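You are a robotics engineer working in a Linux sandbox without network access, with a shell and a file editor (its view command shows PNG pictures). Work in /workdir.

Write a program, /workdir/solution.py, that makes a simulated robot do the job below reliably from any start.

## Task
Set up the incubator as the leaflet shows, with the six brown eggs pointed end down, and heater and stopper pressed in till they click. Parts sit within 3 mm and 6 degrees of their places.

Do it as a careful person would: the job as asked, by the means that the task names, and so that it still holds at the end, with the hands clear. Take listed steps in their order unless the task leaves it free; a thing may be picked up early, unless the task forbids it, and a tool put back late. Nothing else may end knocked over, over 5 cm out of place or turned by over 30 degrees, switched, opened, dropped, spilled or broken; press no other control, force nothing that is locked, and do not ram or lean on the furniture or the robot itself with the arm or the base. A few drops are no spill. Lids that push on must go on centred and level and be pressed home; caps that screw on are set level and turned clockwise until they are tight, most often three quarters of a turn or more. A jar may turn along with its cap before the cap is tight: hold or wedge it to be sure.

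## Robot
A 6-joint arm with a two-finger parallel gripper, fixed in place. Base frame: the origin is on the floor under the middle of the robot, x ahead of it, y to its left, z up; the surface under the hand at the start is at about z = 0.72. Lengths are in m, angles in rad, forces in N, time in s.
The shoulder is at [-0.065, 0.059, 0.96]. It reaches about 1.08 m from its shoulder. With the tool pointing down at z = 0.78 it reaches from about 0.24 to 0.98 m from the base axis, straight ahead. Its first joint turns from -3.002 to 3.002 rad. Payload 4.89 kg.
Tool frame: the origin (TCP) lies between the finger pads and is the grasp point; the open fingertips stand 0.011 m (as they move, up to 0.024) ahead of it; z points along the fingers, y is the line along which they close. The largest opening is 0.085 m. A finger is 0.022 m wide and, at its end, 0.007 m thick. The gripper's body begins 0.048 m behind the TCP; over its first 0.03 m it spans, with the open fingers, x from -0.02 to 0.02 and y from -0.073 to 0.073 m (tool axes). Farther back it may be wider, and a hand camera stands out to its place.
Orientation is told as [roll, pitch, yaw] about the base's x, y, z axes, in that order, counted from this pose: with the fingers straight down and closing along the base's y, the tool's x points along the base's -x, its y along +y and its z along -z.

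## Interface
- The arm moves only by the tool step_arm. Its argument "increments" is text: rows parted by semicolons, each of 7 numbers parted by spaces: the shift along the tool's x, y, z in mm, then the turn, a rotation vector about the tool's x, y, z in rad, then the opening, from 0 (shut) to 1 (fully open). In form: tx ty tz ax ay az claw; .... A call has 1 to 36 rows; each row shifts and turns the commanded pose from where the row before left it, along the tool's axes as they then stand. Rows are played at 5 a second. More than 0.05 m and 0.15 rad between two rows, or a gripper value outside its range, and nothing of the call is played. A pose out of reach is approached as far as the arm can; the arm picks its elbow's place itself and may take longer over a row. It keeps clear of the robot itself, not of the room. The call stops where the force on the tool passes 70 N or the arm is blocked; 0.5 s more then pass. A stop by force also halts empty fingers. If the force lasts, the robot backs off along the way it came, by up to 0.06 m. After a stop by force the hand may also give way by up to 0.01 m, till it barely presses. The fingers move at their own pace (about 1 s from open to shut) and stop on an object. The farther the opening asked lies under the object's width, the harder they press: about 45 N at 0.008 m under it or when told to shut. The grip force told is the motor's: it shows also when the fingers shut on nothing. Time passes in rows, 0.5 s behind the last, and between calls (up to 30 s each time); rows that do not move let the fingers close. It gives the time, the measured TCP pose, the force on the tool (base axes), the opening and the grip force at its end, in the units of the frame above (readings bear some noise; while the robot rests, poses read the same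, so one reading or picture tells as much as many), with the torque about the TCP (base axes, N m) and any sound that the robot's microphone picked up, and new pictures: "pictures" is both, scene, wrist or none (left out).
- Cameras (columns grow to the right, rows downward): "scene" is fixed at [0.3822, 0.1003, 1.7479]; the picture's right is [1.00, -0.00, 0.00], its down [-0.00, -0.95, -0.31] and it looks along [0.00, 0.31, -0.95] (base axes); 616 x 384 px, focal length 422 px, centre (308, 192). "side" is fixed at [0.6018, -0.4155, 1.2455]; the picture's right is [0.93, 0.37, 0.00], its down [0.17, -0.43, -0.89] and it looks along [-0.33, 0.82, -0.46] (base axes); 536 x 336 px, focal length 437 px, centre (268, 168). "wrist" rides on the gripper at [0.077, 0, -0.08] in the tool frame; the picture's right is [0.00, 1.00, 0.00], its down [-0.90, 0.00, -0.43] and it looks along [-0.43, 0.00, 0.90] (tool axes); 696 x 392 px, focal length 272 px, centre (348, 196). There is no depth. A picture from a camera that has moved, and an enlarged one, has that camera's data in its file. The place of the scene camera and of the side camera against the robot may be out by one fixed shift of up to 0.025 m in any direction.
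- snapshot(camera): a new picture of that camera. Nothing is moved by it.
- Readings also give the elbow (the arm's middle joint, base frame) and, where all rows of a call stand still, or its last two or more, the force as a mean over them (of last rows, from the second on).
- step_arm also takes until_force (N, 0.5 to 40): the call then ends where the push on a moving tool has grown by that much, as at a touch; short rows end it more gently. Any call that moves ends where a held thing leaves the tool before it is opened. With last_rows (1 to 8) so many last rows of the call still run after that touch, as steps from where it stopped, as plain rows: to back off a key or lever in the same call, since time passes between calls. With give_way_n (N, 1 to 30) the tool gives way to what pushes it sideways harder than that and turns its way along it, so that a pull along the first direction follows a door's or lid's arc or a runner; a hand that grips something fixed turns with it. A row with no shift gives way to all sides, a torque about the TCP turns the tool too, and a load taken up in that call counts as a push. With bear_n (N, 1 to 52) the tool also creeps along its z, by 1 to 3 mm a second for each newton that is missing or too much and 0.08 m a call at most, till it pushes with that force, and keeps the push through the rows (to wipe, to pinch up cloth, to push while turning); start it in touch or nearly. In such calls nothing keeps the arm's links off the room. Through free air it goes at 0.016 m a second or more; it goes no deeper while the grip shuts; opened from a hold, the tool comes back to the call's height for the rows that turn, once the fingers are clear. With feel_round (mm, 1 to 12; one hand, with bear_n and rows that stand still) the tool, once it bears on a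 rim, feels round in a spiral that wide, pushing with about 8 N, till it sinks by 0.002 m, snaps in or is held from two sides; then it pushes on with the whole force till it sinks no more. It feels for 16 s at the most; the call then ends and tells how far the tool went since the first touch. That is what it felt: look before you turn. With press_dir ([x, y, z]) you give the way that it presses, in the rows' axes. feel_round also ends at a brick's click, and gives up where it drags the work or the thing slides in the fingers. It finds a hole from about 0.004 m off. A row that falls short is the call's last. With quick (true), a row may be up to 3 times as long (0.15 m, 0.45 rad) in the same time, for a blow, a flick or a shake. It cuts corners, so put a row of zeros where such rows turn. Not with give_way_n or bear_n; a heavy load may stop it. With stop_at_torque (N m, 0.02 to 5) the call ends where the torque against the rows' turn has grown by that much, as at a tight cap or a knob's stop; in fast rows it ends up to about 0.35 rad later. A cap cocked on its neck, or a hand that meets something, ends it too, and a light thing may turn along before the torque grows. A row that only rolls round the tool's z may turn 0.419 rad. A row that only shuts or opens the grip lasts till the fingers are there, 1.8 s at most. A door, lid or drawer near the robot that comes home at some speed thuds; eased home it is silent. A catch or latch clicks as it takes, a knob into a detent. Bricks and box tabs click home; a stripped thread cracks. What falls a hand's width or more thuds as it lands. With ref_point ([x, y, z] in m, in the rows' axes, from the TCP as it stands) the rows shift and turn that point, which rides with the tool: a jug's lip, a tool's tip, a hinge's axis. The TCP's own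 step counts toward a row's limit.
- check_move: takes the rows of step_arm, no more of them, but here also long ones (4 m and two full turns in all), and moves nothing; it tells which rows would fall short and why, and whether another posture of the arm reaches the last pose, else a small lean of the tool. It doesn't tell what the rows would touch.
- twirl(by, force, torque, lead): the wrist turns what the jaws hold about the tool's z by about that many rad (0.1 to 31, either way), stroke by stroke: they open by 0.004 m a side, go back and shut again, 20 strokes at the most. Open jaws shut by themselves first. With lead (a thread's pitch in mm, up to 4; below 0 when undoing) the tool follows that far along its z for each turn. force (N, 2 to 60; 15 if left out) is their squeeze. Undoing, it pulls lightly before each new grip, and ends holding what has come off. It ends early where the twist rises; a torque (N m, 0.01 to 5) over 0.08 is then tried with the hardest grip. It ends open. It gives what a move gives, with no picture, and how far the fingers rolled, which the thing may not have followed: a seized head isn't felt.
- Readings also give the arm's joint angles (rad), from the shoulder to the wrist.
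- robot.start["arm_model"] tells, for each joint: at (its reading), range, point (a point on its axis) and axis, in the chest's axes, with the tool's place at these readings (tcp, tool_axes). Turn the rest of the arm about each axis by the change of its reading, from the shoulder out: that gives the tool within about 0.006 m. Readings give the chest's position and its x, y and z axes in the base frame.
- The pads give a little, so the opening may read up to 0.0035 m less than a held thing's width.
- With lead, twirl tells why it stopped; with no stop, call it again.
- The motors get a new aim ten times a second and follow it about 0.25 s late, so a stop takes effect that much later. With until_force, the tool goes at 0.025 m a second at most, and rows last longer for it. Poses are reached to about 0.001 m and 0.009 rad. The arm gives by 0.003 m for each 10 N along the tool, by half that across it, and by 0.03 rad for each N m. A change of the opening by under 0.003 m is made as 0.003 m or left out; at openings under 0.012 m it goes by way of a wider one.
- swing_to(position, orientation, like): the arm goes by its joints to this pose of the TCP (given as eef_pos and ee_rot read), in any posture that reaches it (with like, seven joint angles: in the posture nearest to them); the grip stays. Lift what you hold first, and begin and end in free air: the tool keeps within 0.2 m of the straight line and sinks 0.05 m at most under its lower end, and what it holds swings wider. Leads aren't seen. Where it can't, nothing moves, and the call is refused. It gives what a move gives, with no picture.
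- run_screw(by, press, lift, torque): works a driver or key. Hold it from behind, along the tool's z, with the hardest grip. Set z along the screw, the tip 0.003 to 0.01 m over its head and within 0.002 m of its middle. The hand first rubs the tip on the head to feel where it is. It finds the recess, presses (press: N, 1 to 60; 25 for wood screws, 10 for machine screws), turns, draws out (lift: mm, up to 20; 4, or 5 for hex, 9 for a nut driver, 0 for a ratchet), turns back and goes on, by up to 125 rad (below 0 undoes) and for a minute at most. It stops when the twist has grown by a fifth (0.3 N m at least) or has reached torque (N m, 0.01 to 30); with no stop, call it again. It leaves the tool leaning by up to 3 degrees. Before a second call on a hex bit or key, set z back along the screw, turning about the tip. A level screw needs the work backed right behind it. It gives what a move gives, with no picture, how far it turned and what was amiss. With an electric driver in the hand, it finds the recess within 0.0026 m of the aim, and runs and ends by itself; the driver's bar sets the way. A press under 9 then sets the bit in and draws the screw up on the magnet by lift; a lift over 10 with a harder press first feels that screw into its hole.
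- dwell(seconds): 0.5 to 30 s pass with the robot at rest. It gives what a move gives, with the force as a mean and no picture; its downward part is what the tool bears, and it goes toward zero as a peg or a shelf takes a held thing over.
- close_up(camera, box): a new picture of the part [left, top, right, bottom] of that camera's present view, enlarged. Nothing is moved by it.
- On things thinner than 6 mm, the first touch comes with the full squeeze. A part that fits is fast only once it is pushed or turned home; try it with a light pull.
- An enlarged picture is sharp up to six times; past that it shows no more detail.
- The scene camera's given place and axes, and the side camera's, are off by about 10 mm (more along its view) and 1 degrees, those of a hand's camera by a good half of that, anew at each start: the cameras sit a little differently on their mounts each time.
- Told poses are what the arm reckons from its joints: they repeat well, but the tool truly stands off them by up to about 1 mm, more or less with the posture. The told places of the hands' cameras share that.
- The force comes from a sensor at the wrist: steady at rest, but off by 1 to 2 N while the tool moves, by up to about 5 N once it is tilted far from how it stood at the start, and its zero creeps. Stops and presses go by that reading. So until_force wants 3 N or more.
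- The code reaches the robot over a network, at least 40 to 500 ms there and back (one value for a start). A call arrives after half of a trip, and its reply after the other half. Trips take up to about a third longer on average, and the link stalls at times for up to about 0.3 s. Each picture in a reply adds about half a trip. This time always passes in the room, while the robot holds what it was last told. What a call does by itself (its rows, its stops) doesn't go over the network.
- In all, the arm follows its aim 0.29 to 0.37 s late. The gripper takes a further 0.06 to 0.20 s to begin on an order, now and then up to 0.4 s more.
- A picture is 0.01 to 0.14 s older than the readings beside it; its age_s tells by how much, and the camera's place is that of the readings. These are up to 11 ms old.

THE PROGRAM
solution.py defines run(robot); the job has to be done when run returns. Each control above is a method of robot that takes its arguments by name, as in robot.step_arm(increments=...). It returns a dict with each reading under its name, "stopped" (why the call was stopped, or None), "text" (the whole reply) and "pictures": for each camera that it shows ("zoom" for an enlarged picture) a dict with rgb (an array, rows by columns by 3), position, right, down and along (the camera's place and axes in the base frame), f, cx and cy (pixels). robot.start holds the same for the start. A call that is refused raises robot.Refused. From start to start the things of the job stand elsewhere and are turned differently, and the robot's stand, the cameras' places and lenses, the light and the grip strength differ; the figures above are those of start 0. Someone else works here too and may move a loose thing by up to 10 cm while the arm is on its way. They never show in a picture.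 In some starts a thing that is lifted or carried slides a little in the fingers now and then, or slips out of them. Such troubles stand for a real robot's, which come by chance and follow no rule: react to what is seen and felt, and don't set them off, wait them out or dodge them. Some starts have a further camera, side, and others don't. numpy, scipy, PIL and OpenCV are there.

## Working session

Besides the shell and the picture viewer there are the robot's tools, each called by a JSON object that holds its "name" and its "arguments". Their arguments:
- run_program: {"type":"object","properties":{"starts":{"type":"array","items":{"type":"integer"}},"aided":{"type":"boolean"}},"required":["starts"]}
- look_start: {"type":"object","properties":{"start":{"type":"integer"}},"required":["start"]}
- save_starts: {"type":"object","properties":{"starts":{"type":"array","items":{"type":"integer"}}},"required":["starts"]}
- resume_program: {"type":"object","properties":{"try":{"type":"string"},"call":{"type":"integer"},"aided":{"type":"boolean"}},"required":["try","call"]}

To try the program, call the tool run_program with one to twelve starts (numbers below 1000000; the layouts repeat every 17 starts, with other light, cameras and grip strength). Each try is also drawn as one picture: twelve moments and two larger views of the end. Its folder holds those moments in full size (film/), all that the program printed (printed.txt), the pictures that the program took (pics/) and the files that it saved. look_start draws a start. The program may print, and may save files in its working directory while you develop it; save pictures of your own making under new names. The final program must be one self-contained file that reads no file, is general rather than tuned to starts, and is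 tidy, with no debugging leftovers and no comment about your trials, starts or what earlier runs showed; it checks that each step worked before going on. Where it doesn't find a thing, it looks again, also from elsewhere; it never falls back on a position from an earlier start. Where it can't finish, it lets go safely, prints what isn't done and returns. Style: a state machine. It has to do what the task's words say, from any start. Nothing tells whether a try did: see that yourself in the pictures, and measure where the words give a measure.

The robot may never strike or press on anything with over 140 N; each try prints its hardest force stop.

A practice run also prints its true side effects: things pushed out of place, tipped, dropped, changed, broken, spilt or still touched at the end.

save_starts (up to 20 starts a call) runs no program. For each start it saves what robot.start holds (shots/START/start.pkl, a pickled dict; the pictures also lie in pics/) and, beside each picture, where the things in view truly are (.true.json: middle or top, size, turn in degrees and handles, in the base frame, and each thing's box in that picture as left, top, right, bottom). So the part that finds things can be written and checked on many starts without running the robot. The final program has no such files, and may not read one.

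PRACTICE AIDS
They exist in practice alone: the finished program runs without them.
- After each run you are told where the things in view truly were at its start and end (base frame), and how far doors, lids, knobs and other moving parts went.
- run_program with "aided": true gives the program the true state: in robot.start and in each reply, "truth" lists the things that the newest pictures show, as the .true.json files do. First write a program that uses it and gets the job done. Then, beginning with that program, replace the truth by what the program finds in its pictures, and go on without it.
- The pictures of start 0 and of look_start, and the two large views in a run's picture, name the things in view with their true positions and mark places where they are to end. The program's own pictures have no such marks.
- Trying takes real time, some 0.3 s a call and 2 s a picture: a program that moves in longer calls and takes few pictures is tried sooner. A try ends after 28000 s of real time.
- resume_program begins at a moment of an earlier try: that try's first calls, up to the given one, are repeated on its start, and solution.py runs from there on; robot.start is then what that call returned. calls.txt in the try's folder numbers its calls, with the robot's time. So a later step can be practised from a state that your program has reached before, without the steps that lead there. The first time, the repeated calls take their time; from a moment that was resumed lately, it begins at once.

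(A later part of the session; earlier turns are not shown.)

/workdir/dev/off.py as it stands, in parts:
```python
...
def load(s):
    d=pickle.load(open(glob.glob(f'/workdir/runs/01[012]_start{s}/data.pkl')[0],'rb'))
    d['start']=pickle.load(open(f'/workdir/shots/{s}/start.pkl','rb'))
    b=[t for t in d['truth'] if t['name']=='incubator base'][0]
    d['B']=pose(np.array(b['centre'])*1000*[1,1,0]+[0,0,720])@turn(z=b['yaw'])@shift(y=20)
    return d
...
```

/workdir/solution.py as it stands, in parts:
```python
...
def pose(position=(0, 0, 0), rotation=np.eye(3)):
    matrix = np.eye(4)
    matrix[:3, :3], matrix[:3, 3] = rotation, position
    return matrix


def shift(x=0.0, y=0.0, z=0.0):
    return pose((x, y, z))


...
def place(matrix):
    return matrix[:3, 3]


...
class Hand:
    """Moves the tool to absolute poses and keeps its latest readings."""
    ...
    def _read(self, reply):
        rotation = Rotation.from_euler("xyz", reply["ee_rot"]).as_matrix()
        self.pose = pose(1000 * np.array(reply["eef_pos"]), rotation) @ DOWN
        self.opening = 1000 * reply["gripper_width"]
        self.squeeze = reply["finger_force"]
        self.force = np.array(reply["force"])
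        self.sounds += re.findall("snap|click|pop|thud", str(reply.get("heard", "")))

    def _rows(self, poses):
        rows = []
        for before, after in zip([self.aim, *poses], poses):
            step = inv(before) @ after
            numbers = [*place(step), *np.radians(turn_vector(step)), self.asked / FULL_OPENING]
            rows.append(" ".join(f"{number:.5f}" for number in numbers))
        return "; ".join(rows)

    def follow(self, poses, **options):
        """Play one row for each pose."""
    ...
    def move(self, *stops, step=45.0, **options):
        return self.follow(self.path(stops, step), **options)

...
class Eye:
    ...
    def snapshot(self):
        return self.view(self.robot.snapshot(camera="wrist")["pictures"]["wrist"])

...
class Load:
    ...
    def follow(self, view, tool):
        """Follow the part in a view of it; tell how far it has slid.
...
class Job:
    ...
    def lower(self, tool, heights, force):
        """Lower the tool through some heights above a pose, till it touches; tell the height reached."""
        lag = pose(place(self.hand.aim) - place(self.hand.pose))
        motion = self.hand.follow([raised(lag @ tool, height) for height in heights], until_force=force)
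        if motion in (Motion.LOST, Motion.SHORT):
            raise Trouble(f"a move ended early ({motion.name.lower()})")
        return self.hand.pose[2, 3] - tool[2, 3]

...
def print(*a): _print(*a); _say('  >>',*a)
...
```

```bash
cd /workdir && ls runs | tail -30; cat dev/replay.py; sed -n 1,140p runs/020_start24/log.txt | cut -c1-220
```

```text
012_start11
012_start12
012_start13
012_start14
012_start15
012_start16
012_start9
013_start15
014_start14
014_start4
015_start15
016_start15
017_start15
018_start15
019_start0
019_start1
020_start19
020_start21
020_start23
020_start24
020_start25
020_start26
020_start28
020_start30
021_start24
022_start24
023_start24
024_start21
025_start21
026_start21
exec(open('/workdir/dev/off.py').read())
PARTS={p.name:p for p in [*NAMES.values(),HOOP,LEAFLET]}
def solid_of(r,b): return Solid(r,b)
class Run:
    def __init__(s,name):
        s.dir=sorted(glob.glob(f'/workdir/runs/*{name}'))[-1]; s.log,s.raw=pickle.load(open(s.dir+'/fits.pkl','rb'))
    def view(s,k):
        r=s.raw[k]; v=View(dict(r,rgb=cv2.imdecode(r['png'],1)),r['frame'],hand=[(solid_of(a,b),c) for a,b,c in r['hand']]); v.camera=r['camera']; return v
    def fit(s,i):
        f=dict(s.log[i]); f['views']=[s.view(k) for k in f['views']]; f['others']=[(solid_of(a,b),c) for a,b,c in f['others']]; f['part']=PARTS[f['part']]; return types.SimpleNamespace(**f)
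def overlay(f,at=None,part=None):
    part=part or f.part; at=f.at if at is None else at; ims=[]
    for v in f.views:
        im=v.rgb.astype(np.uint8).copy(); t=Trace(part,at,v,f.others)
        if len(t.points):
            t.match(at,.5); miss,_=t.misses(apply(at,t.points)); ok=(t.weights>0)&(abs(miss)<max(.35,.8/t.scale))
            for p,o in zip(t.pixels,ok): cv2.circle(im,(int(round(p[0]*16)),int(round(p[1]*16))),20,(0,255,0) if o else (255,0,0),-1,cv2.LINE_AA,4)
        ims.append(im)
    return ims
if __name__=='__main__' and len(sys.argv)>2 and sys.argv[0].endswith('replay.py'):
    r=Run(sys.argv[1]); ims=[im for i in sys.argv[2:] for im in overlay(r.fit(int(i)))]
    sheet(ims,2 if len(ims)<=4 else 3,scale=1 if len(ims)<=4 else .8)
FIND_BASE call0 t0  w85.3/0 
CALIBRATE call4 t4  w85.3/0 
SURVEY call12 t18  w85.3/0 
CHOOSE call20 t27  w85.3/0 
INSPECT call20 t27 water pot w85.3/0 
   fit#107 water pot sup 1.00 seen 1.00 at [267.95 376.49 730.93] moved [0.04 1.37 1.6 ] tilt 0.0 turned [-0.    0.   -0.43]
GRASP call23 t40 water pot w85.3/0 lean0 o70 g55.7/3.5
   fit#108 water pot sup 0.96 seen 0.95 at [267.94 376.37 730.98] moved [-0.01 -0.12  0.06] tilt 0.0 turned [ 0.   -0.   -0.01]
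   fit#109 water pot sup 0.91 seen 0.91 at [267.89 376.2  731.05] moved [-0.05 -0.17  0.07] tilt 0.0 turned [ 0.   -0.   -0.06]
   call27 t46 {'until_force': 5} pos [268.6 376.8 753.6] F [-0.1, 0.0, -0.4] w70.4/0 
CARRY call32 t52 water pot w56.0/18 
INSERT call34 t56 water pot w56.0/18 
   load#110 [0.98 [0.   0.69 0.53] -0.0] [0.97 [-0.93  0.78  1.22] -0.6] slide 0.9
   fit#111 base sup 0.98 seen 0.61 at [415.68 483.04 744.17] moved [ 0.48 -0.13 -0.07] tilt 0.0 turned [-0.  0. -0.]
   fit#112 base sup 0.98 seen 0.61 at [415.69 483.04 744.13] moved [ 0.01 -0.   -0.04] tilt 0.0 turned [-0.  0. -0.]
   call38 t60 {'until_force': 7} pos [464.2 462.5 772.9] F [0.3, 0.4, 0.1] w56.0/18 stopped in row 9: F
INSERT call39 t62 water pot w56.0/18 
   load#113 [0.95 [-0.    0.02  0.01] -0.0] [0.95 [-0.9   0.08  0.66] -0.8] slide 0.0
   fit#114 base sup 1.00 seen 0.60 at [415.34 483.05 744.24] moved [-0.34  0.    0.07] tilt 0.0 turned [-0.  0. -0.]
   fit#115 base sup 1.00 seen 0.60 at [415.34 483.05 744.28] moved [-0.    0.    0.04] tilt 0.0 turned [-0.  0. -0.]
   call44 t68 {'until_force': 7} pos [462.3 463.2 772.9] F [0.0, 0.0, 0.6] w56.0/18 stopped in row 9: F
INSERT call45 t70 water pot w56.0/18 
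   load#116 [0.98 [-0.    0.01 -0.03] -0.0] [0.94 [-0.88  0.08  0.63] -0.7] slide 0.0
   fit#117 base sup 0.96 seen 0.62 at [415.35 483.09 744.34] moved [0.01 0.04 0.1 ] tilt 0.0 turned [-0.    0.   -0.01]
   fit#118 base sup 0.96 seen 0.62 at [415.35 483.1  744.4 ] moved [-0.    0.01  0.06] tilt 0.0 turned [-0.  0.  0.]
   call49 t74 {'until_force': 7} pos [464.7 462.2 773.1] F [0.1, 0.2, 0.5] w56.0/18 stopped in row 10: F
INSERT call50 t76 water pot w56.0/18 
   load#119 [0.94 [-0.   -0.02 -0.08] -0.0] [0.92 [-0.97  0.09  0.67] -1.0] slide 0.1
   fit#120 base sup 0.99 seen 0.60 at [415.36 483.23 744.36] moved [ 0.01  0.13 -0.05] tilt 0.0 turned [-0.  0.  0.]
   fit#121 base sup 0.99 seen 0.60 at [415.36 483.23 744.33] moved [ 0.    0.   -0.03] tilt 0.0 turned [-0.  0. -0.]
   call56 t82 {'until_force': 7} pos [464.3 463.7 772.8] F [-0.5, 0.2, 0.2] w56.0/18 stopped in row 10: F
INSERT call57 t84 water pot w56.0/18 
   load#122 [0.95 [-0.    0.02 -0.01] -0.0] [0.95 [-0.95  0.11  0.72] -1.0] slide 0.0
   fit#123 base sup 0.98 seen 0.61 at [415.48 483.07 744.36] moved [ 0.12 -0.16  0.01] tilt 0.0 turned [-0.  0. -0.]
   fit#124 base sup 0.98 seen 0.61 at [415.48 483.07 744.37] moved [ 0. -0.  0.] tilt 0.0 turned [-0.  0. -0.]
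   call61 t89 {'until_force': 7} pos [462.8 461.9 772.8] F [0.0, 0.4, 0.7] w56.0/18 stopped in row 10: F
INSERT call62 t91 water pot w56.0/18 
   load#125 [0.98 [-0.    0.01 -0.  ] -0.0] [0.95 [-0.89  0.06  0.65] -1.0] slide 0.0
   fit#126 base sup 0.98 seen 0.61 at [415.47 483.12 744.31] moved [-0.    0.05 -0.05] tilt 0.0 turned [ 0.    0.   -0.02]
   fit#127 base sup 0.98 seen 0.61 at [415.48 483.12 744.28] moved [ 0.    0.   -0.03] tilt 0.0 turned [ 0.  0. -0.]
   call66 t95 {'until_force': 7} pos [462.  464.8 773.1] F [0.3, 0.0, 0.2] w56.0/18 stopped in row 9: F
INSERT call67 t97 water pot w56.0/18 
   load#128 [0.98 [-0.   -0.01  0.02] -0.0] [0.94 [-0.94  0.11  0.71] -1.0] slide 0.0
   fit#129 base sup 1.00 seen 0.62 at [415.22 483.21 744.33] moved [-0.26  0.09  0.05] tilt 0.0 turned [0.   0.   0.03]
   fit#130 base sup 1.00 seen 0.62 at [415.21 483.22 744.36] moved [-0.    0.    0.03] tilt 0.0 turned [ 0.  0. -0.]
   call71 t102 {'until_force': 7} pos [464.9 461.4 772.9] F [0.2, 0.1, 0.3] w56.0/18 stopped in row 10: F
INSERT call72 t104 water pot w56.0/18 
   load#131 [0.95 [-0.   -0.03 -0.05] -0.0] [0.94 [-0.92 -0.01  0.68] -1.1] slide 0.1
  >> the water pot does not go in
SET_ASIDE call73 t104 water pot w56.0/18 
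   load#132 [0.92 [-0.   -0.    0.03] -0.0] [0.95 [-0.89 -0.05  0.81] -2.3] slide 0.0
   call76 t112 {'until_force': 4} pos [599.6 525.6 754.1] F [0.2, -0.5, 0.3] w56.0/18 stopped in row 18: F
CHOOSE call78 t115 water pot w64.0/0 
INSPECT call78 t115 water pot w64.0/0 
   fit#133 water pot sup 0.97 seen 1.00 at [336.64 339.77 731.1 ] moved [0.21 2.12 3.42] tilt 0.0 turned [-0.    0.    0.07]
GRASP call81 t118 water pot w85.3/0 lean0 o70 g55.7/6
   fit#134 water pot sup 0.98 seen 0.95 at [336.53 339.67 731.29] moved [-0.1 -0.1  0.2] tilt 0.0 turned [0.   0.   0.01]
   fit#135 water pot sup 1.00 seen 0.91 at [336.41 339.52 731.38] moved [-0.13 -0.15  0.09] tilt 0.0 turned [0.   0.   0.02]
   call85 t124 {'until_force': 5} pos [337.2 339.1 750.3] F [-0.1, 0.1, -0.1] w70.0/0 
CARRY call90 t130 water pot w56.0/18 
INSERT call92 t134 water pot w56.0/19 
   load#136 [0.65 [-0.    0.57  0.41] 0.0] [0.92 [-1.7   0.81  1.76] -2.1] slide 3.3
  >> the water pot has slid 3 mm in the fingers
   fit#137 base sup 0.98 seen 0.61 at [415.55 483.22 744.16] moved [ 0.33  0.   -0.17] tilt 0.0 turned [ 0.    0.   -0.01]
   fit#138 base sup 0.99 seen 0.61 at [415.56 483.21 744.05] moved [ 0.01 -0.   -0.11] tilt 0.0 turned [ 0.  0. -0.]
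   call97 t139 {'until_force': 7} pos [462.8 463.4 768.9] F [0.0, 0.4, 0.7] w56.0/18 stopped in row 10: F
INSERT call98 t141 water pot w56.0/19 
   load#139 [0.97 [-0.01  0.15  0.16] -0.0] [0.95 [-0.19  0.15  0.24] -0.2] slide 0.2
   fit#140 base sup 0.99 seen 0.63 at [415.52 483.17 744.21] moved [-0.03 -0.05  0.16] tilt 0.0 turned [0. 0. 0.]
   fit#141 base sup 0.99 seen 0.63 at [415.52 483.17 744.31] moved [-0.   0.   0.1] tilt 0.0 turned [ 0.  0. -0.]
   call102 t146 {'until_force': 7} pos [461.8 464.5 768.7] F [0.1, 0.0, 0.3] w56.0/19 stopped in row 10: F
INSERT call103 t148 water pot w56.0/18 
   load#142 [0.94 [ 0.   -0.04 -0.07] -0.0] [0.95 [-0.1  -0.08 -0.2 ] 1.2] slide 0.1
   fit#143 base sup 0.98 seen 0.63 at [415.24 482.87 744.27] moved [-0.28 -0.3   0.05] tilt 0.0 turned [ 0.    0.   -0.01]
   fit#144 base sup 0.98 seen 0.63 at [415.24 482.87 744.3 ] moved [-0.   -0.01  0.03] tilt 0.0 turned [ 0.  0. -0.]
   call107 t152 {'until_force': 7} pos [463.4 462.4 763.2] F [0.0, 0.2, 0.2] w56.0/19 
RELEASE call107 t152 water pot w56.0/19 
VERIFY call109 t156 water pot w64.0/0 
   fit#145 base sup 0.87 seen 0.65 at [415.01 483.26 744.34] moved [-0.23  0.39  0.08] tilt 0.0 turned [ 0.    0.   -0.34]
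   fit#146 base sup 0.87 seen 0.65 at [414.99 483.27 744.39] moved [-0.02  0.01  0.05] tilt 0.0 turned [ 0.    0.   -0.04]
   fit#147 water pot sup 0.91 seen 0.96 at [463.35 463.08 743.23] moved [ 0.44 -0.03  0.37] tilt 0.0 turned [ 0.   -0.    0.26]
  >> water pot sits [0.3 0.3 0.4] off, tilt 0.0 yaw 0.3, support 0.91
CHOOSE call113 t159 water pot w85.3/0 
INSPECT call113 t159 water pot w85.3/0 
   fit#148 water pot sup 1.00 seen 1.00 at [599.18 525.82 731.74] moved [-0.21  0.11  1.28] tilt 0.0 turned [-0.    0.   -0.02]
GRASP call116 t162 water pot w85.3/0 lean0 o70 g55.7/6
   fit#149 water pot sup 0.98 seen 0.95 at [599.25 525.76 731.29] moved [ 0.07 -0.06 -0.45] tilt 0.0 turned [ 0.    0.   -0.02]
   fit#150 water pot sup 0.99 seen 0.91 at [599.41 525.76 730.9 ] moved [ 0.15 -0.   -0.39] tilt 0.0 turned [ 0.   -0.   -0.01]
   call120 t168 {'until_force': 5} pos [598.9 526.4 749.5] F [-0.3, -0.3, -0.3] w70.0/0 
CARRY call125 t174 water pot w56.0/19 
INSERT call127 t178 water pot w56.0/18 
   load#151 [0.95 [0.   0.74 1.03] -0.0] [0.97 [-0.77  0.77  1.62] -2.2] slide 1.3
   fit#152 base sup 0.96 seen 0.54 at [415.21 483.02 744.32] moved [ 0.22 -0.26 -0.07] tilt 0.0 turned [ 0.01 -0.    0.38]
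   fit#153 base sup 0.96 seen 0.54 at [415.2  483.01 744.28] moved [-0.   -0.01 -0.04] tilt 0.0 turned [ 0.01 -0.    0.  ]
   call131 t183 {'until_force': 7} pos [395.5 531.2 764. ] F [-0.6, -0.5, 0.2] w56.0/18 
RELEASE call131 t183 water pot w56.0/18 
VERIFY call133 t187 water pot w64.0/0 
   fit#154 base sup 0.85 seen 0.61 at [415.01 483.04 744.24] moved [-0.2   0.03 -0.08] tilt 0.0 turned [-0.   -0.    0.26]
   fit#155 base sup 0.85 seen 0.61 at [415.03 483.03 744.18] moved [ 0.03 -0.01 -0.06] tilt 0.0 turned [-0.   -0.    0.08]
   fit#156 water pot sup 0.88 seen 0.95 at [395.39 531.18 743.14] moved [0.39 0.15 0.45] tilt 0.0 turned [ 0.    0.   -0.57]
  >> water pot sits [-0.2 -0.4  0.5] off, tilt 0.0 yaw -0.6, support 0.88
CHOOSE call137 t190 water pot w85.3/0 
INSPECT call137 t190 drive shaft w85.3/0 
   fit#157 drive shaft sup 0.94 seen 0.81 at [289.56 529.69 761.76] moved [-1.2  -0.71  1.07] tilt 1.8 turned [ -1.52   0.94 -22.07]
GRASP call140 t193 drive shaft w85.3/0 lean0 o26 g11.9/16
   fit#158 drive shaft sup 0.84 seen 0.76 at [289.7  529.84 761.46] moved [ 0.14  0.15 -0.31] tilt 1.6 turned [-1.06  1.16 -0.42]
   fit#159 drive shaft sup 0.76 seen 0.72 at [289.99 530.01 760.97] moved [ 0.29  0.17 -0.49] tilt 1.6 turned [-0.   -0.    0.03]
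   call144 t199 {'until_force': 5} pos [290.6 530.6 788.8] F [0.1, 0.1, -0.4] w26.4/0 
CARRY call147 t204 drive shaft w12.0/29 
INSERT call149 t206 drive shaft w12.0/29 
   load#160 [0.54 [-0.    0.19  0.02] 0.0] [0.75 [-2.01  0.18  1.17] -1.3] slide 3.1
  >> the drive shaft has slid 3 mm in the fingers
   fit#161 base sup 0.91 seen 0.63 at [415.6  483.31 744.23] moved [0.57 0.27 0.05] tilt 0.0 turned [ 0.    0.   -0.12]
   fit#162 base sup 0.91 seen 0.63 at [415.6  483.32 744.26] moved [0.   0.01 0.03] tilt 0.0 turned [ 0.    0.   -0.04]
   call153 t212 {'until_force': 7} pos [429.2 496.9 799.2] F [-0.4, -0.2, 0.0] w12.0/29 
RELEASE call153 t212 drive shaft w12.0/29 
VERIFY call155 t215 drive shaft w20.0/0 
   fit#163 base sup 0.85 seen 0.54 at [415.3  483.34 744.15] moved [-0.3   0.03 -0.08] tilt 0.0 turned [-0.    0.    0.16]
   fit#164 base sup 0.85 seen 0.54 at [415.41 483.25 744.1 ] moved [ 0.1  -0.08 -0.06] tilt 0.0 turned [-0.    0.    0.41]
   fit#165 drive shaft sup 0.92 seen 0.77 at [429.56 497.87 770.84] moved [ 0.18  0.3  -0.25] tilt 0.0 turned [-0.   -0.   -0.27]
  >> drive shaft sits [-0.1  0.3 -0.3] off, tilt 0.0 yaw -0.3, support 0.92
CHOOSE call159 t217 drive shaft w85.3/0 
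INSPECT call159 t217 egg carrier w85.3/0 
   fit#166 egg carrier sup 0.98 seen 0.96 at [655.13 382.03 740.17] moved [ 0.24 -0.12  0.33] tilt 0.0 turned [ 0.   -0.    0.11]
GRASP call162 t220 egg carrier w85.3/0 lean0 o44 g30/13
   fit#167 egg carrier sup 0.97 seen 0.88 at [655.1  381.93 740.24] moved [-0.03 -0.1   0.07] tilt 0.0 turned [ 0. -0.  0.]
   fit#168 egg carrier sup 0.96 seen 0.80 at [655.08 381.84 740.29] moved [-0.03 -0.1   0.05] tilt 0.0 turned [ 0. -0. -0.]
   call166 t226 {'until_force': 5} pos [655.2 382.4 757.2] F [-0.1, 0.0, -0.2] w44.4/0 
CARRY call169 t231 egg carrier w28.8/32 
INSERT call171 t233 egg carrier w28.8/32 
   load#169 [0.94 [0.   0.46 0.26] -0.0] [0.94 [-0.08  0.46  0.26] -0.0] slide 0.5
   fit#170 base sup 1.00 seen 0.08 at [415.14 483.1  744.11] moved [-0.27 -0.15  0.01] tilt 0.0 turned [-0.  0.  0.]
   fit#171 base sup 1.00 seen 0.08 at [415.13 483.1  744.12] moved [-0.01  0.    0.01] tilt 0.0 turned [-0.  0.  0.]
   call175 t241 {'until_force': 7} pos [430.  498.1 794. ] F [-2.2, -1.5, 4.5] w28.8/31 
RELEASE call175 t241 egg carrier w28.8/31 
VERIFY call177 t245 egg carrier w38.4/0 
   fit#172 base sup 0.66 seen 0.68 at [415.4  483.21 744.04] moved [-0.01 -0.04 -0.05] tilt 0.0 turned [-0.   0.  -0.1]
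   fit#173 base sup 0.66 seen 0.68 at [415.38 483.23 744.  ] moved [-0.02  0.02 -0.04] tilt 0.0 turned [-0.    0.   -0.09]
   fit#174 egg carrier sup 0.95 seen 0.83 at [429.8  498.14 776.85] moved [0.22 0.34 1.06] tilt 0.0 turned [-0.   -0.    0.33]
  >> egg carrier sits [0.3 0.3 1.1] off, tilt 0.0 yaw 0.3, support 0.95
```

View /workdir/start0/pics/000_side.png

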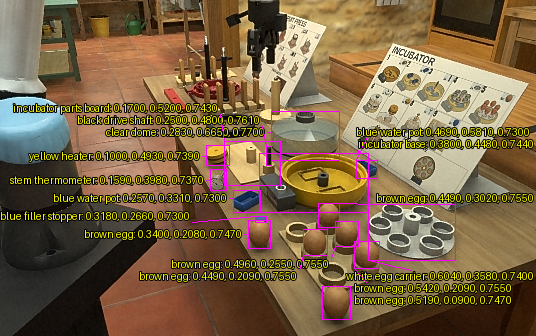

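```bash
cd /workdir && ls dev; cat dev/x5.py; cat dev/x6.py; cat dev/off.py; grep -l feel_round dev/*.py runs/*/calls.txt 2>/dev/null | head
```

```text
benches.pkl
cal.pkl
collect.py
colours.pkl
dims.py
hook.py
meas.py
mont.py
off.py
replay.py
shoot.py
t_plan.py
t_survey.py
x1.py
x2.py
x3.py
x4.py
x5.py
x6.py
xlib.py

np.set_printoptions(precision=2,suppress=True,linewidth=200)
def run(robot):
    import pickle
    h=Hand(robot); h._trim_aim=lambda:None; L=[]
    print(robot.start['eef_pos'],robot.start['ee_rot'],robot.start['chest position'])
    A=pose((450,420,900))@turn(z=20)@DOWN
    def rep(tag): L.append((tag,h.aim.copy(),h.pose.copy()))
    h.move(A); rep('0')
    for x in list(np.arange(.1,3.05,.1))+list(np.arange(2.9,-1,-.1)):
        h.follow([shift(x,x)@A]); rep('x')
    rng=np.random.default_rng(0)
    for k in range(80):
        h.follow([pose(rng.uniform(-2,2,3))@A]); rep('rand')
    for k in range(60):
        h.follow([pose(rng.uniform(-2,2,3))@A@turn(*rng.uniform(-1,1,3))]); rep('rot')
    for k in range(10):
        h.follow([h.aim]*5); rep('still')
    pickle.dump(L,open('x.pkl','wb'))

np.set_printoptions(precision=2,suppress=True,linewidth=200)
def run(robot):
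    import pickle
    st=robot.start
    if 'arm_model' not in st: st.update({k:v for k,v in pickle.load(open('/workdir/shots/21/start.pkl','rb')).items() if k=='arm_model'})
    h=Hand(robot); h.asked=56; A=h.aim.copy()
    def egg():
        r=robot.snapshot(camera='wrist')
        e=[t for t in r['truth'] if 'egg' in t['name'] and 'brown' in t['name'] and norm(np.array(t['centre'][:2])-(.573,.128))<.16 and t['centre'][2]<.75]
        print([(t['centre'],t['tilt']) for t in e]); return min(e,key=lambda t:norm(np.array(t['centre'][:2])-place(A)[:2]/1000))
    for H in (5,12,20,28,28,40):
        h.grip(38); h.move(shift(z=H)@h.aim,step=5); h.grip(56); h.move(shift(z=70)@h.aim); robot.dwell(seconds=2); print(H,end=' '); e=egg()
        if e['tilt']>10: break
        A[:2,3]=1000*np.array(e['centre'][:2]); h.move(shift(z=60)@A); h.move(A,step=5)
# offline harness: python3 -c "exec(open('dev/off.py').read()); ..."
import glob, pickle, json, time, sys, types
exec(''.join(open(f).read() for f in sorted(glob.glob('/workdir/src/[0-9]*.py'))))
from PIL import Image
np.set_printoptions(precision=2,suppress=True,linewidth=200)
NAMES={'incubator base':BASE,'blue water pot':POT,'stem thermometer':THERMOMETER,'brown egg':EGG,'clear dome':DOME,'white egg carrier':CARRIER,'black drive shaft':SHAFT,'yellow heater':HEATER,'blue filler stopper':STOPPER,'wooden egg stand':STAND,'incubator parts board':BOARD}
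def load(s):
    d=pickle.load(open(glob.glob(f'/workdir/runs/01[012]_start{s}/data.pkl')[0],'rb'))
    d['start']=pickle.load(open(f'/workdir/shots/{s}/start.pkl','rb'))
    b=[t for t in d['truth'] if t['name']=='incubator base'][0]
    d['B']=pose(np.array(b['centre'])*1000*[1,1,0]+[0,0,720])@turn(z=b['yaw'])@shift(y=20)
    return d
def views_of(d,tag,mount):
    return [View(l,l['frame'],mount,[(gripper(round(l['opening'])),l['hand'])]) for l in d['log'] if l['tag']==tag]
def draw(view,things,colour=(0,255,0),img=None,others=(),k=1):
    img=cv2.resize(view.rgb.astype(np.uint8),None,fx=k,fy=k,interpolation=cv2.INTER_CUBIC) if img is None else img
    for part,at in things:
        t=Trace(part,at,view,others)
        for p in (view.project(apply(at,t.points))+.5)*k-.5: cv2.circle(img,(int(round(p[0]*16)),int(round(p[1]*16))),12,colour,-1,cv2.LINE_AA,4)
    return img
def sheet(ims,cols,out='/workdir/m.png',scale=1):
    h=max(i.shape[0] for i in ims);w=max(i.shape[1] for i in ims)
    W=np.zeros((h*((len(ims)+cols-1)//cols),w*cols,3),np.uint8)
    for k,i in enumerate(ims):
        if i.ndim==2: i=np.dstack([i]*3)
        W[h*(k//cols):h*(k//cols)+i.shape[0],w*(k%cols):w*(k%cols)+i.shape[1]]=np.clip(i,0,255)
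    if scale!=1: W=cv2.resize(W,None,fx=scale,fy=scale,interpolation=cv2.INTER_AREA)
    Image.fromarray(W).save(out)
def cal_of(d):
    if d['start'] is load14['start'] if False else False: pass
    return d['base'],d['mount']
def true_things(d):
    out=[]
    for t in d['truth']:
        if t['name'] not in NAMES: continue
        p=NAMES[t['name']]; c=1000*np.array(t['centre']); h=1000*t['size'][2]
        if p is BASE: at=d['B']
        elif t['tilt']<20: at=pose(c-[0,0,h/2])@turn(z=t['yaw'])
        else: at=None
        out.append((p,c,at,t))
    return out
```

```bash
cd /workdir && sed -n 30,45p runs/020_start24/calls.txt | cut -c1-200; cat > dev/x7.py <<'EOF'

np.set_printoptions(precision=2,suppress=True,linewidth=200)
def run(robot):
    import pickle
    st=robot.start
    if 'arm_model' not in st: st.update({k:v for k,v in pickle.load(open('/workdir/shots/24/start.pkl','rb')).items() if k=='arm_model'})
    h=Hand(robot); h.asked=52.7; A=h.aim.copy()
    print(place(A))
    for dx,dy in ((0,0),(1.5,0),(-1.5,0),(0,1.5),(0,-1.5),(-2,2)):
        h.move(shift(dx,dy,4)@A,step=5)
        h.follow([shift(dx,dy,z)@A for z in (3,2,1,0,-1,-2,-3)],until_force=4)
        p0=place(h.pose)
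        r=robot.step_arm(increments=h._rows([h.aim]*3),bear_n=4,feel_round=3)
        h._read(r); h.aim=h.pose.copy()
        print(dx,dy,p0-place(A),'->',place(h.pose)-place(A),h.force,r['time'],[l for l in r['text'].split('\n') if 'fe' in l.lower()],[(t['centre'],t['tilt'],t['yaw']) for t in robot.snapshot(camera='wrist')['truth'] if ('pot' in t['name'] or 'base' in t['name']) and t['centre'][0]>.4])
        h.move(raised(h.aim,12),step=4)
def raised(at,z): return shift(z=z)@at
EOF
cat src/[1-3]*.py dev/x7.py > solution.py
```

```text
30 48.4 s step_arm
31 50.3 s step_arm
32 52.2 s step_arm
33 52.3 s check_move
34 56.0 s step_arm
35 56.1 s close_up
36 56.3 s snapshot
37 57.9 s step_arm
38 60.2 s step_arm
39 62.3 s step_arm
40 62.4 s close_up
41 62.5 s snapshot
42 64.1 s step_arm
43 65.0 s step_arm
44 67.5 s step_arm
45 69.5 s step_arm
```

{"name": "resume_program", "arguments": {"try": "020_start24", "call": 38, "aided": true}}

```text
start 24: the program ran to its end; ended at 128 s after 30 calls; force stops 0; side effects: hatch pot1 is still touched; picture: runs/027_start24/film.png
truly, at the start (base frame, m): incubator base middle [0.415, 0.483, 0.744], turned -45.0 degrees; blue water pot middle [0.268, 0.376, 0.73], turned 42.0 degrees; blue water pot middle [0.336, 0.34, 0.73], turned 48.0 degrees; stem thermometer middle [0.108, 0.499, 0.737], turned 123.0 degrees; brown egg middle [0.438, 0.291, 0.755], turned -45.0 degrees; brown egg middle [0.484, 0.337, 0.755], turned -45.0 degrees; clear dome middle [0.32, 0.722, 0.77], turned -53.0 degrees; brown egg middle [0.531, 0.291, 0.755], turned -45.0 degrees; brown egg middle [0.46, 0.169, 0.747], turned -159.0 degrees; white egg carrier middle [0.655, 0.382, 0.74], turned -25.0 degrees; brown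 egg middle [0.615, 0.183, 0.747], turned 33.0 degrees; black drive shaft middle [0.29, 0.53, 0.761], turned -46.0 degrees; brown egg middle [0.484, 0.244, 0.755], turned -45.0 degrees; yellow heater middle [0.2, 0.617, 0.742], turned -160.0 degrees; blue filler stopper middle [0.142, 0.546, 0.731], turned -109.0 degrees; wooden egg stand middle [0.508, 0.267, 0.732], turned -45.0 degrees
truly, at the end (base frame, m): incubator base middle [0.415, 0.483, 0.744], turned -45.0 degrees; blue water pot middle [0.463, 0.464, 0.754], turned -45.0 degrees; blue water pot middle [0.336, 0.34, 0.73], turned 48.0 degrees; stem thermometer middle [0.108, 0.499, 0.737], turned 123.0 degrees; brown egg middle [0.438, 0.291, 0.755], turned -45.0 degrees; brown egg middle [0.484, 0.337, 0.755], turned -45.0 degrees; clear dome middle [0.32, 0.722, 0.77], turned -53.0 degrees; brown egg middle [0.531, 0.291, 0.755], turned -45.0 degrees; brown egg middle [0.46, 0.169, 0.747], turned -159.0 degrees; white egg carrier middle [0.655, 0.382, 0.74], turned -25.0 degrees; brown egg middle [0.615, 0.183, 0.747], turned 33.0 degrees; black drive shaft middle [0.29, 0.53, 0.761], turned -46.0 degrees; brown egg middle [0.484, 0.244, 0.755], turned -45.0 degrees; yellow heater middle [0.2, 0.617, 0.742], turned -160.0 degrees; blue filler stopper middle [0.142, 0.546, 0.731], turned -109.0 degrees; wooden egg stand middle [0.508, 0.267, 0.732], turned -45.0 degrees
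[464.2 462.6 772.9]
0 0 [ 0.   0.3 -0.1] -> [-0.6  1.2 -6.7] [ 0.2 -0.3  0.2] 67.5 [] [([0.415, 0.483, 0.744], 0, -45.0), ([0.463, 0.464, 0.743], 0, -45.0)]
1.5 0 [1.8 0.2 0.1] -> [-0.7  1.  -6.9] [0.4 0.1 0.1] 77.7 [] [([0.415, 0.483, 0.744], 0, -45.0), ([0.463, 0.464, 0.743], 0, -45.0)]
-1.5 0 [-1.5  0.  -0.1] -> [-1.4  0.6 -6.9] [ 0.7 -0.4  0.5] 85.6 [] [([0.415, 0.483, 0.744], 0, -45.0), ([0.462, 0.463, 0.743], 0, -45.0)]
0 1.5 [ 0.5  1.9 -0.1] -> [-0.4  0.  -7. ] [-0.3  0.2 -0.2] 95.7 [] [([0.415, 0.483, 0.744], 0, -45.0), ([0.463, 0.463, 0.743], 0, -46.0)]
0 -1.5 [ 0.4 -1.8  0. ] -> [-1.1  0.4 -3.7] [-0.5 -0.1 -0.3] 117.4 [] [([0.415, 0.483, 0.744], 0, -45.0), ([0.463, 0.463, 0.746], 0, -46.0)]
-2 2 [-2.3  2.2  0. ] -> [-0.2  0.8 -7.1] [-0.4 -0.2  0.6] 126.9 [] [([0.415, 0.483, 0.744], 0, -45.0), ([0.464, 0.464, 0.743], 0, -45.0)]
```

```bash
cd /workdir && for r in runs/019_start* runs/020_start*; do echo "== $r"; awk '/^INSERT/{n[$4" "$5]++} /^RELEASE/{m[$4" "$5]++} END{for(k in n){split(k,a," "); nm=(a[2]~/^w[0-9]/)?a[1]:k; N[nm]+=n[k]}; for(k in m){split(k,a," "); nm=(a[2]~/^w[0-9]/)?a[1]:k; M[nm]+=m[k]}; for(k in N) printf "%s %d/%d; ",k,N[k],M[k]; print ""}' $r/log.txt; grep '>>' $r/log.txt | grep -v ' sits \[' | cut -c6-70 | sort | uniq -c | tr '\n' ';' ; echo; done; grep -h "heater sits \[\|stopper sits \[\|carrier sits \[\|thermometer sits \[\|dome sits \[" runs/019*/log.txt runs/020*/log.txt | sort | cut -c6-; grep -h "   heard" runs/0[12]*/log.txt | sort | uniq -c
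```

```text
== runs/019_start0
heater 1/1; egg carrier 1/1; thermometer 2/1; drive shaft 1/1; stopper 1/1; water pot 2/2; egg 6/6; dome 1/1; 
      1 TRUTH [('base', 0), ('pot', 0), ('pot', 0), ('thermometer', 0), (;      1 carry: a move ended early (lost);      3 grasp: a move ended early (lost);      1 the drive shaft has slid 3 mm in the fingers;      1 the thermometer has slid 5 mm in the fingers;
== runs/019_start1
heater 1/1; egg carrier 1/1; thermometer 1/1; drive shaft 1/1; stopper 1/1; water pot 2/2; egg 6/6; dome 1/1; 
      1 TRUTH [('base', 0), ('pot', 0), ('pot', 0), ('thermometer', 0), (;      1 the drive shaft has slid 3 mm in the fingers;      1 the egg has slid 3 mm in the fingers;
== runs/020_start19
heater 1/1; egg carrier 1/1; thermometer 1/1; drive shaft 1/1; stopper 1/1; water pot 2/2; egg 6/6; dome 1/1; 
      1 TRUTH [('base', 0), ('pot', 0), ('pot', 0), ('thermometer', 0), (;      1 grasp: a move ended early (lost);
== runs/020_start21
egg carrier 1/1; drive shaft 1/1; water pot 3/2; egg 5/5; 
      1 TRUTH [('base', 0), ('pot', 0), ('pot', 0), ('thermometer', 90), ;      1 gave up: too many tries (egg 4);      1 grasp: a move ended early (lost);      1 something has changed near the drive shaft;      1 something has changed near the egg;      1 the drive shaft has slid 3 mm in the fingers;      1 the egg has slid 4 mm in the fingers;      1 the egg is not to be seen in its seat;      1 the egg is not where it was;      1 the egg sits badly;      1 the water pot has slid 4 mm in the fingers;
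== runs/020_start23
heater 1/1; egg carrier 1/1; thermometer 1/1; drive shaft 1/1; stopper 1/1; water pot 2/2; egg 6/6; dome 1/1; 
      1 TRUTH [('base', 0), ('pot', 0), ('pot', 0), ('thermometer', 0), (;
== runs/020_start24
heater 1/1; egg carrier 1/1; thermometer 1/1; drive shaft 1/1; stopper 1/1; water pot 12/2; egg 6/6; dome 1/1; 
      1 TRUTH [('base', 0), ('pot', 0), ('pot', 0), ('thermometer', 0), (;      1 something has changed near the stopper;      1 the drive shaft has slid 3 mm in the fingers;      1 the water pot does not go in;      1 the water pot has slid 3 mm in the fingers;
== runs/020_start25
heater 1/1; egg carrier 1/1; drive shaft 1/1; water pot 2/2; egg 6/6; dome 1/1; 
      1 TRUTH [('base', 0), ('pot', 0), ('pot', 0), ('thermometer', 76), ;      1 gave up: too many tries (thermometer 1);      1 the drive shaft has slid 4 mm in the fingers;      8 the thermometer is not where it was;
== runs/020_start26
heater 1/1; egg carrier 1/1; drive shaft 1/1; water pot 3/2; egg 6/6; dome 1/1; 
      1 TRUTH [('base', 0), ('pot', 0), ('pot', 0), ('thermometer', 76), ;      4 found no way to take the thermometer;      1 gave up: too many tries (thermometer 1);      1 grasp: a move ended early (lost);      1 grasp: the fingers met something at the thermometer;      2 the thermometer is not where it was;
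== runs/020_start28
heater 9/1; egg carrier 1/1; thermometer 1/1; drive shaft 1/1; stopper 1/1; water pot 11/2; egg 6/6; dome 1/1; 
      1 TRUTH [('base', 0), ('pot', 0), ('pot', 0), ('thermometer', 0), (;      1 grasp: the fingers met something at the thermometer;      1 the egg has slid 3 mm in the fingers;      1 the heater does not go in;      1 the water pot does not go in;      1 the water pot has slid 11 mm in the fingers;      1 the water pot has slid 3 mm in the fingers;
== runs/020_start30
egg carrier 1/1; drive shaft 1/1; water pot 2/2; egg 11/6; 
      1 TRUTH [('base', 0), ('pot', 0), ('pot', 0), ('thermometer', 90), ;      6 found no way to take the egg;      1 gave up: too many tries (egg 5);      1 insert: a move ended early (lost);      1 the drive shaft has slid 3 mm in the fingers;      1 the egg has slid 12 mm in the fingers;      1 the egg has slid 5 mm in the fingers;      1 the egg is not where it was;      2 the egg sits badly;
dome sits [ 0.1 -0.2 -0.2] off, tilt 0.0 yaw -0.5, support 0.84
dome sits [ 0.2  0.2 -0.4] off, tilt 0.0 yaw -0.6, support 0.87
dome sits [-0.   0.1 -0.7] off, tilt 0.0 yaw 1.7, support 0.91
dome sits [-0.   0.6 -0.5] off, tilt 0.0 yaw 0.2, support 0.87
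dome sits [-0.  -0.1 -0. ] off, tilt 0.0 yaw 2.4, support 0.91
dome sits [-0.1  0.3 -0.3] off, tilt 0.0 yaw -0.6, support 0.91
dome sits [-0.2 -0.  -0.2] off, tilt 0.0 yaw -3.7, support 0.91
dome sits [-0.4 -0.1 -0.3] off, tilt 0.0 yaw 0.5, support 0.92
egg carrier sits [ 0.1 -0.1  0.8] off, tilt 0.0 yaw -0.2, support 0.92
egg carrier sits [ 0.2 -0.1  0.9] off, tilt 0.0 yaw -0.1, support 0.95
egg carrier sits [ 0.3 -0.3  0.8] off, tilt 0.0 yaw -0.4, support 0.95
egg carrier sits [ 0.3 -0.5  0.7] off, tilt 0.0 yaw 0.5, support 0.92
egg carrier sits [-0.2 -0.6  0.8] off, tilt 0.0 yaw -0.2, support 0.92
egg carrier sits [-0.3  0.1  0.7] off, tilt 0.0 yaw 0.1, support 0.97
egg carrier sits [-0.4 -0.1  0.8] off, tilt 0.0 yaw -0.5, support 0.96
egg carrier sits [0.2 0.1 0.7] off, tilt 0.0 yaw 0.0, support 0.93
egg carrier sits [0.3 0.3 1.1] off, tilt 0.0 yaw 0.3, support 0.95
egg carrier sits [0.4 0.  1.1] off, tilt 0.0 yaw 0.1, support 0.89
heater sits [ 0.1 -0.7  0.4] off, tilt 0.0 yaw 0.6, support 0.97
heater sits [ 0.2 -0.4  1.5] off, tilt 0.0 yaw -1.8, support 0.91
heater sits [-0.2  0.1  0.5] off, tilt 0.0 yaw 1.0, support 0.98
heater sits [-0.2  0.8  1.7] off, tilt 0.0 yaw -2.3, support 0.96
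heater sits [-0.3  0.2  1.9] off, tilt 0.0 yaw -0.2, support 0.93
heater sits [-0.5  0.1  0.5] off, tilt 0.0 yaw -0.7, support 0.98
heater sits [-0.5  0.4  1.7] off, tilt 0.0 yaw -0.4, support 0.94
heater sits [-0.5  1.3  0.4] off, tilt 0.0 yaw -2.8, support 0.99
heater sits [-0.6  0.7  0.7] off, tilt 0.0 yaw -4.5, support 0.99
heater sits [0.  0.2 1.5] off, tilt 0.0 yaw -0.6, support 0.97
heater sits [0.  1.2 0.9] off, tilt 0.0 yaw -3.7, support 0.99
heater sits [0.1 0.2 0.5] off, tilt 0.0 yaw 0.3, support 0.97
heater sits [0.1 1.1 2. ] off, tilt 0.0 yaw -0.8, support 0.94
heater sits [0.2 0.1 1.5] off, tilt 0.0 yaw -0.3, support 0.93
heater sits [0.5 0.3 0.3] off, tilt 0.0 yaw -0.9, support 0.99
heater sits [0.6 0.8 1.7] off, tilt 0.0 yaw -1.5, support 0.93
stopper sits [ 0.  -0.3 -0. ] off, tilt 0.0 yaw -1.2, support 1.00
stopper sits [ 0.2  0.  -0.4] off, tilt 0.0 yaw -2.2, support 0.99
stopper sits [ 0.2 -0.1  1. ] off, tilt 0.0 yaw -5.2, support 0.98
stopper sits [ 0.3 -0.   1.5] off, tilt 0.0 yaw -0.6, support 0.99
stopper sits [-0.   0.4 -0.4] off, tilt 0.0 yaw 0.7, support 0.99
stopper sits [-0.1 -0.2 -0.2] off, tilt 0.0 yaw 4.5, support 0.99
stopper sits [-0.2  0.1 -0.2] off, tilt 0.0 yaw -0.7, support 1.00
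stopper sits [-0.3 -0.5  1.1] off, tilt 0.0 yaw -0.4, support 1.00
stopper sits [0.  0.2 1.1] off, tilt 0.0 yaw -0.2, support 0.96
stopper sits [0.1 0.  1.2] off, tilt 0.0 yaw -0.4, support 1.00
stopper sits [0.1 0.4 1.4] off, tilt 0.0 yaw -0.1, support 0.99
stopper sits [0.1 0.5 0.2] off, tilt 0.0 yaw 0.8, support 1.00
thermometer sits [ 0.   0.2 -0.5] off, tilt 0.0 yaw 3.0, support 0.95
thermometer sits [ 0.  -0.1 -0.5] off, tilt 0.0 yaw 2.6, support 0.93
thermometer sits [ 0.1  0.7 -0.9] off, tilt 0.0 yaw -1.2, support 1.00
thermometer sits [ 0.2  0.5 -0.8] off, tilt 0.0 yaw -5.2, support 1.00
thermometer sits [ 0.3  0.1 -0.5] off, tilt 0.0 yaw -0.5, support 0.99
thermometer sits [ 0.4 -0.  -0.4] off, tilt 0.0 yaw -6.4, support 0.92
thermometer sits [ 0.4 -0.1 -0.5] off, tilt 0.0 yaw 0.4, support 0.96
thermometer sits [ 0.4 -0.5 -0.7] off, tilt 0.0 yaw 2.9, support 0.91
thermometer sits [ 0.6 -0.2 -0.1] off, tilt 0.0 yaw -16.0, support 0.95
thermometer sits [ 1.  -0.4 -0.5] off, tilt 0.0 yaw -5.7, support 0.96
thermometer sits [-0.   0.5 -1.1] off, tilt 0.0 yaw -4.8, support 0.98
thermometer sits [-0.1  0.1 -0.8] off, tilt 0.0 yaw 3.1, support 0.91
thermometer sits [-0.2 -0.2 -0.2] off, tilt 0.0 yaw 1.4, support 0.96
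thermometer sits [-0.2 -0.2 -0.7] off, tilt 0.0 yaw 5.7, support 0.98
thermometer sits [-0.4  0.3  0. ] off, tilt 0.0 yaw 7.6, support 0.98
```

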